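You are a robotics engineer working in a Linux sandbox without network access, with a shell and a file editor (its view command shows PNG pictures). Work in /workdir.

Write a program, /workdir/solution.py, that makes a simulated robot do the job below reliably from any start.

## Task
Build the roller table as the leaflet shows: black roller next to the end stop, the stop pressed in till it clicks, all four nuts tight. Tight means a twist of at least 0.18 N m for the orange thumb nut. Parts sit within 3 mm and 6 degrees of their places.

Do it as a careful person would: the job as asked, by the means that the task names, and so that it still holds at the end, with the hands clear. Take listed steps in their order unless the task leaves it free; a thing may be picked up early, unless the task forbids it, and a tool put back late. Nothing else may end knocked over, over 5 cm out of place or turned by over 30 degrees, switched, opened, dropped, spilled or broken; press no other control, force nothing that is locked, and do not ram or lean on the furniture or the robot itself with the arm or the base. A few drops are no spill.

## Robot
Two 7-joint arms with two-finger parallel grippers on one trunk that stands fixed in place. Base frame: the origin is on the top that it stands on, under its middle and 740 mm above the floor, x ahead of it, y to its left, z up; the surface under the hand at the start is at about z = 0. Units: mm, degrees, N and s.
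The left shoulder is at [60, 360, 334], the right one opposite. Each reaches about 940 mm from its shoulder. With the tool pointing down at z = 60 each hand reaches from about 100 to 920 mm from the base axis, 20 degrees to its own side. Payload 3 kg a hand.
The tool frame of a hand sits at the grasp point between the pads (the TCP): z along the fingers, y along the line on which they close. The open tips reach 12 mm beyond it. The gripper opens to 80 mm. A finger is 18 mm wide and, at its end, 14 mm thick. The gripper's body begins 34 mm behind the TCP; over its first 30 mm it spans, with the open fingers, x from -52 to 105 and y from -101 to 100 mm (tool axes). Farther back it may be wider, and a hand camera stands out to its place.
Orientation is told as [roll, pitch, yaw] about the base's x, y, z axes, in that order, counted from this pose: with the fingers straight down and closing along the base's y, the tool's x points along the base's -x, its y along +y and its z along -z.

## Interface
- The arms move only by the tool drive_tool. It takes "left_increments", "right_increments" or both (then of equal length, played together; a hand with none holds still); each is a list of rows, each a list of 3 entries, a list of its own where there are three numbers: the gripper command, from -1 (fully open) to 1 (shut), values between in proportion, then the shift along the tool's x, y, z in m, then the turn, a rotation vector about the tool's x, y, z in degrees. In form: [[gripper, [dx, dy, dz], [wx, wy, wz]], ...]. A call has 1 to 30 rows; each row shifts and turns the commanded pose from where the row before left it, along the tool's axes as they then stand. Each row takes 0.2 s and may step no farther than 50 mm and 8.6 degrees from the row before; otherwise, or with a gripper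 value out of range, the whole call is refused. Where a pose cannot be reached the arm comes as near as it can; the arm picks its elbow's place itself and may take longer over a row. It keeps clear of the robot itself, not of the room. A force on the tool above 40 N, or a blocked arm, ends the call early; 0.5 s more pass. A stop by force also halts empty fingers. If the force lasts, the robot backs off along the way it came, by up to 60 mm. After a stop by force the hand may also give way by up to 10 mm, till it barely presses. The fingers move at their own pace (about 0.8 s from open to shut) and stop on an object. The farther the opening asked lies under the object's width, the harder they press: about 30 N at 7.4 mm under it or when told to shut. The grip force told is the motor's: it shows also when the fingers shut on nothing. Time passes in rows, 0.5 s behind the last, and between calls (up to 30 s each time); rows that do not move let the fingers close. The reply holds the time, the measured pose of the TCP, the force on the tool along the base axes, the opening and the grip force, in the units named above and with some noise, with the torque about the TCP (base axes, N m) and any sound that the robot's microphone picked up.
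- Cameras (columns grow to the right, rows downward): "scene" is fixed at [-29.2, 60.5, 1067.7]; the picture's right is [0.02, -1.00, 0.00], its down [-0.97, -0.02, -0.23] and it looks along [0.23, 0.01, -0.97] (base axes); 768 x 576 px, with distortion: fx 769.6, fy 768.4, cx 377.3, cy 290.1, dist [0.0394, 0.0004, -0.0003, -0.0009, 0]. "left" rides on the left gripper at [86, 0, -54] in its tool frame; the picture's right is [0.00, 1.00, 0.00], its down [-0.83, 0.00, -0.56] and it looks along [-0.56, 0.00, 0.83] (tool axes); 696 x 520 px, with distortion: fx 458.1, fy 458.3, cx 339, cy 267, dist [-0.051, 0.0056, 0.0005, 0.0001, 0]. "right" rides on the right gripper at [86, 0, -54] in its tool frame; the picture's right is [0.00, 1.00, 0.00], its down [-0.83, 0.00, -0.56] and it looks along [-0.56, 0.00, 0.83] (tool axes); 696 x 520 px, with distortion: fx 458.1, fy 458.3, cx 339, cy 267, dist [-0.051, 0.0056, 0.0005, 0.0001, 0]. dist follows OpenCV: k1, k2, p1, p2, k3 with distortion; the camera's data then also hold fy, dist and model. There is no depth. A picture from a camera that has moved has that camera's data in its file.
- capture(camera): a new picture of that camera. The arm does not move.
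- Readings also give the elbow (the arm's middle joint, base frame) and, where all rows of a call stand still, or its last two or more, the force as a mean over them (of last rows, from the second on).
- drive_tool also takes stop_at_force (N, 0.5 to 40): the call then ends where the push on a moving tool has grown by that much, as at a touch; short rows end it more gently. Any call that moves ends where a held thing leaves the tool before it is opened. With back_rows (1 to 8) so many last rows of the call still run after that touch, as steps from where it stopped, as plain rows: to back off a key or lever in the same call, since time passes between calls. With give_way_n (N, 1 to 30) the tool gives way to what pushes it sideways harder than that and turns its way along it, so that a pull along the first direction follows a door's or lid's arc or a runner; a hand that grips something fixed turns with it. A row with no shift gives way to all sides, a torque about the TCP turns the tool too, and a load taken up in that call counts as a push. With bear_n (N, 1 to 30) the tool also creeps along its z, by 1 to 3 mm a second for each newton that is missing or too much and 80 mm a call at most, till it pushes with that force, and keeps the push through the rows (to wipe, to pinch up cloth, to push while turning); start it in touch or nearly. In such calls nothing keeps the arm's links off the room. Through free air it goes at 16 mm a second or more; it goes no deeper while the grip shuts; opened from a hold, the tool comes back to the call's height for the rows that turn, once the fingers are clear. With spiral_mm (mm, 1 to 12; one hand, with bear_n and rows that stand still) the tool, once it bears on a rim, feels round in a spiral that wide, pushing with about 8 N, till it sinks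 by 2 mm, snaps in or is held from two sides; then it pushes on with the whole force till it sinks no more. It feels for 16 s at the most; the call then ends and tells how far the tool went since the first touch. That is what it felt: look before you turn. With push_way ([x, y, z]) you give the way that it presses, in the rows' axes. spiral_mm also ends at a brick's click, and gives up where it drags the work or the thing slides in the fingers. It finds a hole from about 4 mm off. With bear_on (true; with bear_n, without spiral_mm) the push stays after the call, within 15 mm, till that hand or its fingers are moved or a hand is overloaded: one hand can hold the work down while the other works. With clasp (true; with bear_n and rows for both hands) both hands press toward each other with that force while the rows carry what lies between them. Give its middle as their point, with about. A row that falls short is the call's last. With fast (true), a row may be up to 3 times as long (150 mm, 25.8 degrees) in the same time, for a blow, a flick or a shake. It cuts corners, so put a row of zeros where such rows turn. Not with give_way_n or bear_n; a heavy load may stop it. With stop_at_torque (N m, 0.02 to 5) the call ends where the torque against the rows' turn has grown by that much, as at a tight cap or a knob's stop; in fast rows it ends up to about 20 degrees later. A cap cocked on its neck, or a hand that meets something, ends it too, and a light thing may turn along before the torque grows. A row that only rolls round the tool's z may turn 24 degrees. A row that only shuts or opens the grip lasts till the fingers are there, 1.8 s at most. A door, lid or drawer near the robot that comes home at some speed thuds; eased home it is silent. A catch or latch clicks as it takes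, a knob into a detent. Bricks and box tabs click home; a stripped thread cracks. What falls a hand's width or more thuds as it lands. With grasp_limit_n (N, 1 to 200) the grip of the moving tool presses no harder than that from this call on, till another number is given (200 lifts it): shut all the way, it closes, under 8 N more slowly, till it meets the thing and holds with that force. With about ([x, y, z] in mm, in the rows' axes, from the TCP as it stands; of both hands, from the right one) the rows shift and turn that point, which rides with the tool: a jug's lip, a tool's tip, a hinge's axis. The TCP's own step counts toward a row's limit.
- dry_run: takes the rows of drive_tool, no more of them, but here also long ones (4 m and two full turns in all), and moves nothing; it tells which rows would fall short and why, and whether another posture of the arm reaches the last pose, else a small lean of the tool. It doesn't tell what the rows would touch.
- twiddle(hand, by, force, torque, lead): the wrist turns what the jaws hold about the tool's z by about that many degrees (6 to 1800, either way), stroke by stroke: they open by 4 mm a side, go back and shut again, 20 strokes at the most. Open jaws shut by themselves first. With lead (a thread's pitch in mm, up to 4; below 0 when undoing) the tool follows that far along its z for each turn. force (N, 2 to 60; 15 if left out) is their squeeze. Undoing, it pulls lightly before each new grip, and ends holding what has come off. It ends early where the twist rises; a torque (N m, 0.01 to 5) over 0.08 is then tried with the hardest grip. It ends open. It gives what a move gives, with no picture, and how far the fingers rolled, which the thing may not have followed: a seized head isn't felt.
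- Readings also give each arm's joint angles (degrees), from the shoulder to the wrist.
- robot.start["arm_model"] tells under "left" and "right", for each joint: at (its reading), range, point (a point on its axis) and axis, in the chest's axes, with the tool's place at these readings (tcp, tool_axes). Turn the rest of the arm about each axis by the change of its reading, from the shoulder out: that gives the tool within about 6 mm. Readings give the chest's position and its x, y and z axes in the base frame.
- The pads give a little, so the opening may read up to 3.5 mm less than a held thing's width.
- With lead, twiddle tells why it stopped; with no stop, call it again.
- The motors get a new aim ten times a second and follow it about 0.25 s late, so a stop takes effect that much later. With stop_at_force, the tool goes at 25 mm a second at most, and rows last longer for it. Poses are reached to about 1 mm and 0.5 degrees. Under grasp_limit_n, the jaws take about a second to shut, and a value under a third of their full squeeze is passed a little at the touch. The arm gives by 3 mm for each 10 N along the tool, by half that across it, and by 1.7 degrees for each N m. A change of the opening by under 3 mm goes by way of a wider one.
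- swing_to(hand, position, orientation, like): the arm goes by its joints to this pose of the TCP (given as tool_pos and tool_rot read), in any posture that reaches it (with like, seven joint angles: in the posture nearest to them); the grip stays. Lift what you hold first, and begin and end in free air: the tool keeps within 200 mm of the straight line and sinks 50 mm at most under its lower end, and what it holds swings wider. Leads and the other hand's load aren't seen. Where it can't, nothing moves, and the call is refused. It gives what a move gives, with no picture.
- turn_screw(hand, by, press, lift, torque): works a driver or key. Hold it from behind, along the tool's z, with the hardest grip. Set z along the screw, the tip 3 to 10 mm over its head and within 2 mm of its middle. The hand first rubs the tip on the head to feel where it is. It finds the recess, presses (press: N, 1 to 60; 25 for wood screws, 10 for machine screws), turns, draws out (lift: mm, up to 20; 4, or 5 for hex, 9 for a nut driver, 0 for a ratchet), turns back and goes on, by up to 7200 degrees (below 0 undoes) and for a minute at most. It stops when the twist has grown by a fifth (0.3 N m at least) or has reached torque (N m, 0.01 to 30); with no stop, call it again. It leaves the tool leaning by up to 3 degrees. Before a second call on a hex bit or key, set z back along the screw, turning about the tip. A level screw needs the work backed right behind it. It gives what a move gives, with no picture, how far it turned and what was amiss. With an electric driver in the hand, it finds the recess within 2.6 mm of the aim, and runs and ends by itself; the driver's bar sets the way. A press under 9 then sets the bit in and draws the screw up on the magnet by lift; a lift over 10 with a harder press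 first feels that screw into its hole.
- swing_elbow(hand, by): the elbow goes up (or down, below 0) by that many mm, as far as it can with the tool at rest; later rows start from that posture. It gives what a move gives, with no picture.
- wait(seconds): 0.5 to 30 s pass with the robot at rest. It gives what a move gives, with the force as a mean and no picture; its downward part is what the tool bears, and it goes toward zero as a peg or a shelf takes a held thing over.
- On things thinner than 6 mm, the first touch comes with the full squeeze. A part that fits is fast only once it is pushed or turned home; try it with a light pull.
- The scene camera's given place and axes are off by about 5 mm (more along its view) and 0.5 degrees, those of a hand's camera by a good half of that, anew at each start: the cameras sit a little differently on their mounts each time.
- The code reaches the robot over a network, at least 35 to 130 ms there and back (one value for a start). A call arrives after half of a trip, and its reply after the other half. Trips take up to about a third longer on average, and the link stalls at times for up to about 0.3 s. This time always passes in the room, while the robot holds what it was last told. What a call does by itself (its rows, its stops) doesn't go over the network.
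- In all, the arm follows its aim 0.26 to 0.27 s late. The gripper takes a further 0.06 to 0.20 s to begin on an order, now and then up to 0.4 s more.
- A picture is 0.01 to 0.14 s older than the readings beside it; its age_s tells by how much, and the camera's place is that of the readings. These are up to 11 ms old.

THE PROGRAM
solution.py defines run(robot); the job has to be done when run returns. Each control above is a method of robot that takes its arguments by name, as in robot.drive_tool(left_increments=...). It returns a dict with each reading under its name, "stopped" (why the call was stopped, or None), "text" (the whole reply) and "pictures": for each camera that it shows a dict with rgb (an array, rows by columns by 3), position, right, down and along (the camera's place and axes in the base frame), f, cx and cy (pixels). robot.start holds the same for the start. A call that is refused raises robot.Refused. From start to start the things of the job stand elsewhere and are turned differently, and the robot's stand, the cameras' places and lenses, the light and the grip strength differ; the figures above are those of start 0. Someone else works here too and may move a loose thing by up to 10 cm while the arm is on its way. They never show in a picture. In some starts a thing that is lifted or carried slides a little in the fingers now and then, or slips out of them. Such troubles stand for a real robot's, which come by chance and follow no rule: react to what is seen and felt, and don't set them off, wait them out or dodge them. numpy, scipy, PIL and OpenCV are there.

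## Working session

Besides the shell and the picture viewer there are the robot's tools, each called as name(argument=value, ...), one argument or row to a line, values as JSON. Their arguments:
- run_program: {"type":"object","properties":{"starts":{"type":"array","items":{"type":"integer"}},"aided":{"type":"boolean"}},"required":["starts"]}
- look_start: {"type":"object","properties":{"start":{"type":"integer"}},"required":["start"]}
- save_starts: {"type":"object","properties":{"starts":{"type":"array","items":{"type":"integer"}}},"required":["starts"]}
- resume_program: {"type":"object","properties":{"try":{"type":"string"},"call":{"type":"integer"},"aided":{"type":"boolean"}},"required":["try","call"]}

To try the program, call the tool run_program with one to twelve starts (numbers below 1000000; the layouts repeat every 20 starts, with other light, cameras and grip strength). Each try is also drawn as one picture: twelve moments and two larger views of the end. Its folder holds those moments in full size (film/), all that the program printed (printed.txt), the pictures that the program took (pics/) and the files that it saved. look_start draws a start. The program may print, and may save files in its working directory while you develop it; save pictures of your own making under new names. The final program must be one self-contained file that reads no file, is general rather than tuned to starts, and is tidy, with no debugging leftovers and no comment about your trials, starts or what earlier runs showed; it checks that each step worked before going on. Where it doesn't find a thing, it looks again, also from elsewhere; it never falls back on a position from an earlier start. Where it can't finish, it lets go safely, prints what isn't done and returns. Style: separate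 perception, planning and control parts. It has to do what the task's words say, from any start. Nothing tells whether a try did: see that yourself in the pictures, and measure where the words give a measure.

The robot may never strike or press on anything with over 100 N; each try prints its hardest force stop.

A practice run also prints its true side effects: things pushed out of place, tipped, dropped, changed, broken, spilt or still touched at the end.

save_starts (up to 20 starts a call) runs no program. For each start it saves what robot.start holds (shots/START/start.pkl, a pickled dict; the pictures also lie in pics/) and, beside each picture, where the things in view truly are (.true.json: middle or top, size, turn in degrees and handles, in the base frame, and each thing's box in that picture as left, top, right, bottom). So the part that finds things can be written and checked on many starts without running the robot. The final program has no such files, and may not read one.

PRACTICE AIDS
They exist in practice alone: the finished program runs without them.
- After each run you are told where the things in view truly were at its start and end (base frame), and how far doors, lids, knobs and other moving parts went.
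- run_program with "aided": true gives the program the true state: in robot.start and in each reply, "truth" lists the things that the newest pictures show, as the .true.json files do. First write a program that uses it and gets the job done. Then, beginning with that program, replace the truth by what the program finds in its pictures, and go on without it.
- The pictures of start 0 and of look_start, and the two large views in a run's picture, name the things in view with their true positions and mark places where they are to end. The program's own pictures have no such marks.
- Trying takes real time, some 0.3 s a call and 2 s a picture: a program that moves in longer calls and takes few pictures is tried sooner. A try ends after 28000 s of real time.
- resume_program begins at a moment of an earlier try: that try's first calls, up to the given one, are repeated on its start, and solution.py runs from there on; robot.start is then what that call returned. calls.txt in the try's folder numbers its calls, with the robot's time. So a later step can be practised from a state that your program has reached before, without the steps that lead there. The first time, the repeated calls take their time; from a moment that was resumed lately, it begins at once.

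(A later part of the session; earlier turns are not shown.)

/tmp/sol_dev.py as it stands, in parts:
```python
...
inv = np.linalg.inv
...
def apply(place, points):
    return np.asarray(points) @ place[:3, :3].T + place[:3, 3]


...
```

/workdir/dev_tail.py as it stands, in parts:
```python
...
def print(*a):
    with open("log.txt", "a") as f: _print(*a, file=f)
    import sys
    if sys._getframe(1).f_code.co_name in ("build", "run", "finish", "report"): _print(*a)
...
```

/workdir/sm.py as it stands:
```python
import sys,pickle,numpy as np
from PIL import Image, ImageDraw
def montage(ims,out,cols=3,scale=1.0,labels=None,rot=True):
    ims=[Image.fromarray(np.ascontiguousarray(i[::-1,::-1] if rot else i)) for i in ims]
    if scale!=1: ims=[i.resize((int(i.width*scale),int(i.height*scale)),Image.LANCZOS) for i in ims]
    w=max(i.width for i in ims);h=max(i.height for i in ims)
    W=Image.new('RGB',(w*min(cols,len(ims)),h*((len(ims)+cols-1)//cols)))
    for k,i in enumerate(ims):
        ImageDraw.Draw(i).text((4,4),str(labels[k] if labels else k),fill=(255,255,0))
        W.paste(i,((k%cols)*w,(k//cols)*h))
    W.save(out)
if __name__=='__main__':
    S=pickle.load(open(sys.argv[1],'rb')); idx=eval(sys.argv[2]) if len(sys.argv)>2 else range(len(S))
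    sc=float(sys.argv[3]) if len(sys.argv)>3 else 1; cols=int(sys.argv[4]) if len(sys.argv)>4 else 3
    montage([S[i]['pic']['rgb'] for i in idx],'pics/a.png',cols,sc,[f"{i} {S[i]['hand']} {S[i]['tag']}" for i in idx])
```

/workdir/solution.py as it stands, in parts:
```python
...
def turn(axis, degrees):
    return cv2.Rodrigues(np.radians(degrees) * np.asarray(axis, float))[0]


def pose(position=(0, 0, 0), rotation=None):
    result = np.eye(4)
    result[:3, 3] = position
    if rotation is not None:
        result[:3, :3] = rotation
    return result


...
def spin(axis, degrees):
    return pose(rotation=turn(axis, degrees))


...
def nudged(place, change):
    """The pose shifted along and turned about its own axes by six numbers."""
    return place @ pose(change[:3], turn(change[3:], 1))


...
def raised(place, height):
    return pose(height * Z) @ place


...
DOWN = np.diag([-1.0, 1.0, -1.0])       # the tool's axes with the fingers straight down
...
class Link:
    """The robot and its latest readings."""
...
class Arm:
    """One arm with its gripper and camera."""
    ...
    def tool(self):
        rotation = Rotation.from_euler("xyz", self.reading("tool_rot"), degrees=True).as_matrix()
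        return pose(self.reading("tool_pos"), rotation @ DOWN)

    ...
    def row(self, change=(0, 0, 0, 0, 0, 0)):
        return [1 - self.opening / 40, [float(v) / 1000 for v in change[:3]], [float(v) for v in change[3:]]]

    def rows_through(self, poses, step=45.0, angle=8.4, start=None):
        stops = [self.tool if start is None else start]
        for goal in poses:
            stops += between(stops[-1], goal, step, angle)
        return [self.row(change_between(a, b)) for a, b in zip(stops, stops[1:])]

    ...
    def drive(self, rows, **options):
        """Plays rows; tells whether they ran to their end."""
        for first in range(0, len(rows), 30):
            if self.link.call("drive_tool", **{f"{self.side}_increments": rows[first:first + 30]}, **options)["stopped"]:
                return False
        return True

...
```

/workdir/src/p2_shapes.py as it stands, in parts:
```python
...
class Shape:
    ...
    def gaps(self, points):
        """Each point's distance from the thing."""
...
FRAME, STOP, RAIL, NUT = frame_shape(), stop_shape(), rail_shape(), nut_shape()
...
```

```bash
cd /workdir && cat > exp_fine.py <<'EOF'

def run(robot):
    np.set_printoptions(precision=2, suppress=True, linewidth=200)
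    link = Link(robot); arm = Arm(link, 'right')
    cmd = [arm.tool]
    def go(poses, step=45.0, extra=0, tag=None):
        arm.drive(arm.rows_through(poses, step, start=cmd[0]) + [arm.row()] * extra); cmd[0] = poses[-1]
        if tag is not None:
            e = arm.tool[:3, 3] - cmd[0][:3, 3]; r = Rotation.from_matrix(arm.tool[:3, :3] @ cmd[0][:3, :3].T).as_rotvec(degrees=True)
            print(tag, e, r)
    G = pose((280, -200, 160), turn(Y, 15) @ DOWN)
    go([G], tag='long')
    go([G], tag='stay', extra=3)
    rng = np.random.default_rng(0)
    for d in [(30, 0, 0), (-30, 0, 0), (0, 30, 0), (0, -30, 0), (0, 0, 30), (0, 0, 30), (0, 0, -30), (30, 0, 0)]:
        go([pose(d) @ G]); go([G], tag=f'from {d}')
    for ax in (X, Y):
        for k in range(1, 11): go([pose(0.2 * k * ax) @ G], tag=f'step {ax} {0.2*k:.1f}')
        go([G], tag='back')
    for k in range(1, 9): go([G @ spin(Z, 0.1 * k)], tag=f'yaw {0.1*k:.1f}')
    go([G], tag='back')
    for step in (2, 1):
        go([raised(G, 15)], tag='up'); go([raised(G, 10)], step, tag=f'down {step}'); go([raised(G, 5)], step, tag=f'down {step}'); go([G], step, tag=f'down {step}')
    for trial in range(4):
        d = rng.normal(size=6) * (15, 15, 15, 3, 3, 3); go([nudged(G, d)]); go([G], tag='random')
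        w = np.array((1, 1, 1, .5, .5, .5))
        go([nudged(G, w * a) for a in (3, -2, 1.3, -.8, .4, 0)], tag='  dither')
EOF
cat src/p[1-5]*.py exp_fine.py > solution.py
```

```text
(no output)
```

run_program(
  starts=[0],
)

```text
start 0: the program ran to its end; ended at 66 s after 69 calls; force stops 0; side effects: none; picture: runs/013_start0/film.png
truly, at the start (base frame, mm): roller table frame middle [297.0, 126.0, 36.0], turned -90.0 degrees; silver roller middle [271.0, 537.0, 21.0], turned -90.0 degrees; silver roller middle [270.0, 473.0, 21.0], turned -90.0 degrees; silver roller middle [270.0, 409.0, 21.0], turned -90.0 degrees; silver roller middle [270.0, 345.0, 21.0], turned -90.0 degrees; silver roller middle [232.0, -79.0, 21.0], turned -90.0 degrees; black brake roller middle [232.0, -139.0, 21.0], turned -90.0 degrees; purple guide rail middle [336.0, 441.0, 14.0], turned -90.0 degrees; purple guide rail middle [330.0, -180.0, 14.0], turned -90.0 degrees; orange thumb nut middle [206.0, -234.0, 16.0], turned -90.0 degrees; orange thumb nut middle [206.0, -289.0, 16.0], turned -90.0 degrees; orange thumb nut middle [262.0, -234.0, 16.0], turned -90.0 degrees; orange thumb nut middle [262.0, -289.0, 16.0], turned -90.0 degrees; pink end stop middle [234.0, -185.0, 33.0], turned -90.0 degrees; leaflet middle [513.0, 252.0, 133.0], turned -93.0 degrees; right parts board of the roller table middle [264.0, -179.0, 8.0], turned -90.0 degrees
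truly, at the end (base frame, mm): roller table frame middle [297.0, 126.0, 36.0], turned -90.0 degrees; silver roller middle [271.0, 537.0, 21.0], turned -90.0 degrees; silver roller middle [270.0, 473.0, 21.0], turned -90.0 degrees; silver roller middle [270.0, 409.0, 21.0], turned -90.0 degrees; silver roller middle [270.0, 345.0, 21.0], turned -90.0 degrees; silver roller middle [232.0, -79.0, 21.0], turned -90.0 degrees; black brake roller middle [232.0, -139.0, 21.0], turned -90.0 degrees; purple guide rail middle [336.0, 441.0, 14.0], turned -90.0 degrees; purple guide rail middle [330.0, -180.0, 14.0], turned -90.0 degrees; orange thumb nut middle [206.0, -234.0, 16.0], turned -90.0 degrees; orange thumb nut middle [206.0, -289.0, 16.0], turned -90.0 degrees; orange thumb nut middle [262.0, -234.0, 16.0], turned -90.0 degrees; orange thumb nut middle [262.0, -289.0, 16.0], turned -90.0 degrees; pink end stop middle [234.0, -185.0, 33.0], turned -90.0 degrees; right parts board of the roller table middle [264.0, -179.0, 8.0], turned -90.0 degrees; leaflet middle [513.0, 252.0, 133.0], turned -93.0 degrees
05]
stay [ 0.8  0.6 -0.1] [0.  0.1 0. ]
from (30, 0, 0) [ 1.3  0.9 -0.7] [ 0.  -0.1  0. ]
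from (-30, 0, 0) [ 0.8 -0.1 -0.1] [0.  0.2 0. ]
from (0, 30, 0) [ 0.   0.8 -0.5] [ 0.1   0.1  -0.03]
from (0, -30, 0) [-0.7  0.2 -0.8] [-0.19  0.1  -0.05]
from (0, 0, 30) [ 0.2  0.2 -0.2] [ 0.   0.2 -0.1]
from (0, 0, 30) [ 0.2  0.1 -0.9] [0.  0.2 0. ]
from (0, 0, -30) [ 0.1 -0.1  0.3] [ 0.  -0.1  0. ]
from (30, 0, 0) [ 0.5  0.7 -0.5] [ 0.  -0.1  0. ]
step [1. 0. 0.] 0.2 [ 0.1  0.3 -0.5] [0.  0.1 0. ]
step [1. 0. 0.] 0.4 [-0.1  0.3 -0.5] [0.  0.1 0. ]
step [1. 0. 0.] 0.6 [-0.3  0.3 -0.5] [0.  0.1 0. ]
step [1. 0. 0.] 0.8 [ 0.2  0.2 -0.3] [0.  0.1 0. ]
step [1. 0. 0.] 1.0 [-0.1  0.2 -0.3] [0.  0.1 0. ]
step [1. 0. 0.] 1.2 [-0.3  0.2 -0.3] [0.  0.1 0. ]
step [1. 0. 0.] 1.4 [ 1.   0.3 -0.2] [0.  0.1 0. ]
step [1. 0. 0.] 1.6 [ 0.8  0.3 -0.2] [0.  0.1 0. ]
step [1. 0. 0.] 1.8 [ 0.6  0.3 -0.2] [0.  0.1 0. ]
step [1. 0. 0.] 2.0 [ 0.4  0.3 -0.2] [0.  0.1 0. ]
back [0.4 0.3 0.8] [0. 0. 0.]
step [0. 1. 0.] 0.2 [0.4 0.  0.8] [0.  0.1 0. ]
step [0. 1. 0.] 0.4 [ 0.4 -0.2  0.8] [0.  0.1 0. ]
step [0. 1. 0.] 0.6 [ 0.4 -0.4  0.8] [0.  0.1 0. ]
step [0. 1. 0.] 0.8 [ 0.4 -0.6  0.8] [0.  0.1 0. ]
step [0. 1. 0.] 1.0 [0.1 0.2 0.6] [0.  0.1 0. ]
step [0. 1. 0.] 1.2 [0.1 0.  0.6] [0.  0.1 0. ]
step [0. 1. 0.] 1.4 [ 0.1 -0.2  0.7] [0.  0.1 0. ]
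step [0. 1. 0.] 1.6 [0.2 0.5 0.8] [0.  0.1 0. ]
step [0. 1. 0.] 1.8 [0.2 0.3 0.8] [0.  0.1 0. ]
step [0. 1. 0.] 2.0 [0.2 0.1 0.8] [0.  0.1 0. ]
back [ 0.5 -0.3  0.2] [0. 0. 0.]
yaw 0.1 [ 0.4 -0.3  0.2] [0.03 0.1  0.1 ]
yaw 0.2 [ 0.4 -0.3  0.2] [0.05 0.1  0.19]
yaw 0.3 [ 0.4 -0.2  0.2] [0.08 0.1  0.29]
yaw 0.4 [ 0.4 -0.3  0.2] [ 0.1   0.1  -0.11]
yaw 0.5 [ 0.4 -0.3  0.2] [ 0.13  0.1  -0.02]
yaw 0.6 [ 0.4 -0.3  0.2] [0.16 0.1  0.08]
yaw 0.7 [ 0.4 -0.3  0.2] [0.18 0.1  0.18]
yaw 0.8 [ 0.4 -0.3  0.2] [0.21 0.1  0.27]
back [ 0.4 -0.2  0.1] [0.  0.1 0. ]
up [-0.1 -0.1  0.3] [0. 0. 0.]
down 2 [ 0.3 -0.1  0.7] [0.  0.1 0. ]
down 2 [0.3 0.6 0.8] [0.  0.1 0. ]
down 2 [0.5 0.  0.4] [0.  0.1 0. ]
up [-0.2 -0.3  0.8] [0. 0. 0.]
down 1 [0.4 0.  0.4] [0.  0.1 0. ]
down 1 [ 0.4  0.  -0.1] [0.  0.1 0. ]
down 1 [0.6 0.1 0. ] [0.  0.1 0. ]
random [ 0.7 -0.8 -0.1] [0. 0. 0.]
  dither [ 0.6  0.  -0.3] [ 0.1  -0.1  -0.03]
random [ 0.3  0.1 -0.3] [0.  0.3 0. ]
  dither [ 0.5  0.5 -0.1] [-0.1   0.1   0.03]
random [ 1.1 -0.6 -0.4] [-0.1   0.    0.03]
  dither [ 0.3  0.  -0.4] [ 0.   0.2 -0.1]
random [ 0.7  0.2 -0.6] [ 0.19  0.1  -0.05]
  dither [0.8 0.9 0.1] [ 0.  -0.1  0. ]
```

```bash
cd /workdir && cat dv.py | head -50; cat tplan.py; cat > /tmp/c1.py <<'EOF'
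from dv import *
import pickle
M = pickle.load(open('runs/012_start4/meta.pkl','rb'))
m = [x for x in M if x['n']>=150][0]; print(m['n'], [(n, np.round(p[:3,3],1)) for n,p in m['things'] if n in('frame','silver roller')], m['load'])
fr = [p for n,p in m['things'] if n=='frame'][0]
for pos, rot in (([293.8, 235.6, 54.6], [-18.5, 29.0, -11.8]), ([294.7, 235.8, 56.1], [-18.7, 29.1, -12.4]), ([292.7, 235.6, 52.7], [-18.5, 28.6, -11.8])):
    tool = pose(pos, Rotation.from_euler('xyz', rot, degrees=True).as_matrix() @ DOWN)
    pts = np.array([(x, s*(12+y), z) for x in (-9,9) for s in (-1,1) for y in (0,7,14) for z in np.arange(-34,12.1,.5)])
    g = FRAME.gaps(apply(inv(fr)@tool, pts)); i = g.argmin(); print(g[i], pts[i], apply(inv(fr)@tool, pts[i]))
EOF
PYTHONPATH=. python /tmp/c1.py
```

```text
"""dev helpers: load the parts as one module, and make views from saved shots"""
import glob,pickle,sys
import numpy as np
np.set_printoptions(precision=2,suppress=True,linewidth=200)
src=''.join(open(f).read() for f in sorted(glob.glob('/workdir/src/p*.py')))
open('/tmp/sol_dev.py','w').write(src); sys.path.insert(0,'/tmp')
from sol_dev import *
from sm import montage
def views(path,cams=None):
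    S=pickle.load(open(path,'rb')); cams=cams or {'left':Camera(),'right':Camera()}; V=[]
    for s in S:
        v=View(s['pic'],cams[s['hand']],pose(*s['pose']),s['gap']); v.rgb=s['pic']['rgb']; v.tag=s['tag']; v.hand=s['hand']; v.truth=s.get('truth'); V.append(v)
    return V,cams
def draw(v,things,others=(),scale=1.5,crop=False):
    im=cv2.resize(np.clip(v.image,0,255).astype(np.uint8),None,fx=scale,fy=scale,interpolation=cv2.INTER_CUBIC); A=[]
    for t in things:
        P,_=t.shape.outline(apply(inv(t.place),v.place[:3,3])); P=apply(t.place,P); P=P[v.shows(P,[o for o in others if o is not t])]
        for p in (v.project(P)+0.5)*scale-0.5:
            x,y=np.round(p).astype(int); im[y:y+1+(scale<3),x:x+1+(scale<3)]=(0,255,255); A.append((x,y))
    if crop and A:
        a=np.maximum(np.min(A,0)-25,0);b=np.max(A,0)+25; im=im[a[1]:b[1],a[0]:b[0]]
    return im
"""offline: plan the whole job on the true layouts with a robot that does as told"""
from dv import *
import json,time,sol_dev
NM={'silver roller':SILVER,'black brake roller':BLACK,'purple guide rail':RAIL,'orange thumb nut':NUT,'pink end stop':STOP}
def layout(s,b):
    T={}
    for f in glob.glob(f'shots/{s}/pics/*.true.json'):
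        for t in json.load(open(f))['things']: T[(t['name'],tuple(t['centre']))]=t
    sc=b.scene
    for t in T.values():
        c=t['centre']; n=t['name']
        if n=='roller table frame': sc.frame=Thing(FRAME,at(c[0],c[1],0,t['yaw'])@pose(-13.5*X))
        elif n=='leaflet': lf=t
        elif n in NM:
            sh=NM[n]; sc.loose.append(Thing(sh,at(c[0],c[1],8+sh.rest,t['yaw']+(0 if sh in(RAIL,NUT) else 90))))
    sc.leaflet=Thing(LEAFLET,at(*lf['centre'][:2],0,lf['yaw'])@pose(-96.5*Y))
    R=sorted(sc.parts(SILVER),key=lambda p:p.middle[1])
    while len(sc.parts(SILVER))<5:
        p=Thing(SILVER,pose(R[-1].middle-R[-2].middle)@R[-1].place); sc.loose.append(p); R.append(p)
    if len(sc.parts(NUT))<4: sc.loose.append(Thing(NUT,at(205,-286,18)))
    return lf
if __name__=='__main__':
  for s in map(int,sys.argv[1:]):
    class R: start=pickle.load(open(f'shots/{s}/start.pkl','rb'))
    b=Builder(R); lf=layout(s,b); sc=b.scene; pl=b.planner; out=[]; t0=time.time()
    cur={h:lookout(*PARKS[h]) for h in PARKS}
    def workable(trs,base):
        for k,tr in enumerate(trs[:12]):
            part,side=tr.part,tr.side; h=HANDLING[part.shape]; grasp,home=part.place@spin(Z,tr.heading)@tr.grip,base@tr.seat@tr.grip
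            room=pl.turning_room(side,home,(base@tr.seat)[:3,3]) if part.shape is NUT and tr.seat[2,3]>50 else None
            load=np.vstack([PALM,finger_points(part.shape.width),apply(inv(grasp),part_points(part))])
            there=pl.route(side,cur[side],backed(grasp,STANDOFF),np.vstack([PALM,finger_points(h.opening)]))
            back=pl.route(side,raised(grasp,LIFT),raised(home,h.entry+9),load,part)
            if there and back:
                cur[side]=backed(home,40)
                g=Rotation.from_matrix(tr.grip[:3,:3]@DOWN).as_euler('xyz',degrees=True); sl=tr.grip[0,3]-grip_pose(h,g[1],0)[0,3]
                out.append(f"{part.shape.name[:3]}{side[0].upper()} {tr.cost:.1f} t{g[1]:.0f}"+(f" x{sl:.0f}" if abs(sl)>1 else '')+(f" l{np.degrees(np.arccos(min(1,tr.seat[2,2]))):.0f}" if part.shape.width==25 else '')+(f" {sum(room)}" if room else '')+(f" #{k}" if k else ''))
                return tr
    for shape,seat in STEPS:
        tr=None
        for rnd in range(2):
            parts=sorted(sc.parts(shape),key=lambda p:-p.middle[:2].sum())
            for part in parts:
                tr=workable(pl.transfers(part,sc.frame.place,seat,True),sc.frame.place)
                if tr: break
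            if tr: break
            r=None
            for part in parts:
                for spot in pl.relay_spots(part,seat):
                    r=workable(pl.transfers(part,np.eye(4),spot,False),np.eye(4))
                    if r: part.place=r.seat; out[-1]='~'+out[-1]; break
                if r: break
        if not tr: out.append('FAIL '+shape.name); sc.built.append(Thing(shape,sc.frame.place@seat)); continue
        sc.take_away(tr.part); sc.built.append(Thing(shape,sc.frame.place@seat))
    print(s,round(time.time()-t0),'|'.join(out),flush=True)Traceback (most recent call last):
  File "/tmp/c1.py", line 1, in <module>
    from dv import *
  File "/workdir/dv.py", line 7, in <module>
    from sol_dev import *
  File "/tmp/sol_dev.py", line 9, in <module>
    import cv2
ModuleNotFoundError: No module named 'cv2'
```

```bash
cd /workdir && echo $PYTHONPATH; PYTHONPATH=.:$PYTHONPATH python /tmp/c1.py
```

```text
150 [('frame', array([265.4, 133.8,  -0. ])), ('silver roller', array([262.4,  73.9,  41.3])), ('silver roller', array([264.4, 113.8,  41.3])), ('silver roller', array([266.4, 153.8,  41.3])), ('silver roller', array([268.4, 193.7,  41.3]))] ('silver roller', array([[-0.86, -0.  ,  0.5 , 14.58],
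       [-0.  ,  1.  ,  0.  , -0.02],
       [-0.5 , -0.  , -0.86, 21.14],
       [ 0.  ,  0.  ,  0.  ,  1.  ]]))
0.8308994055835213 [-9.  19.  -6.5] [-121.69   34.25   50.36]
0.7148217433595364 [-9. 19. -5.] [-121.47   34.53   50.54]
0.8263876295908384 [-9. 19. -9.] [-122.24   34.42   50.59]
```

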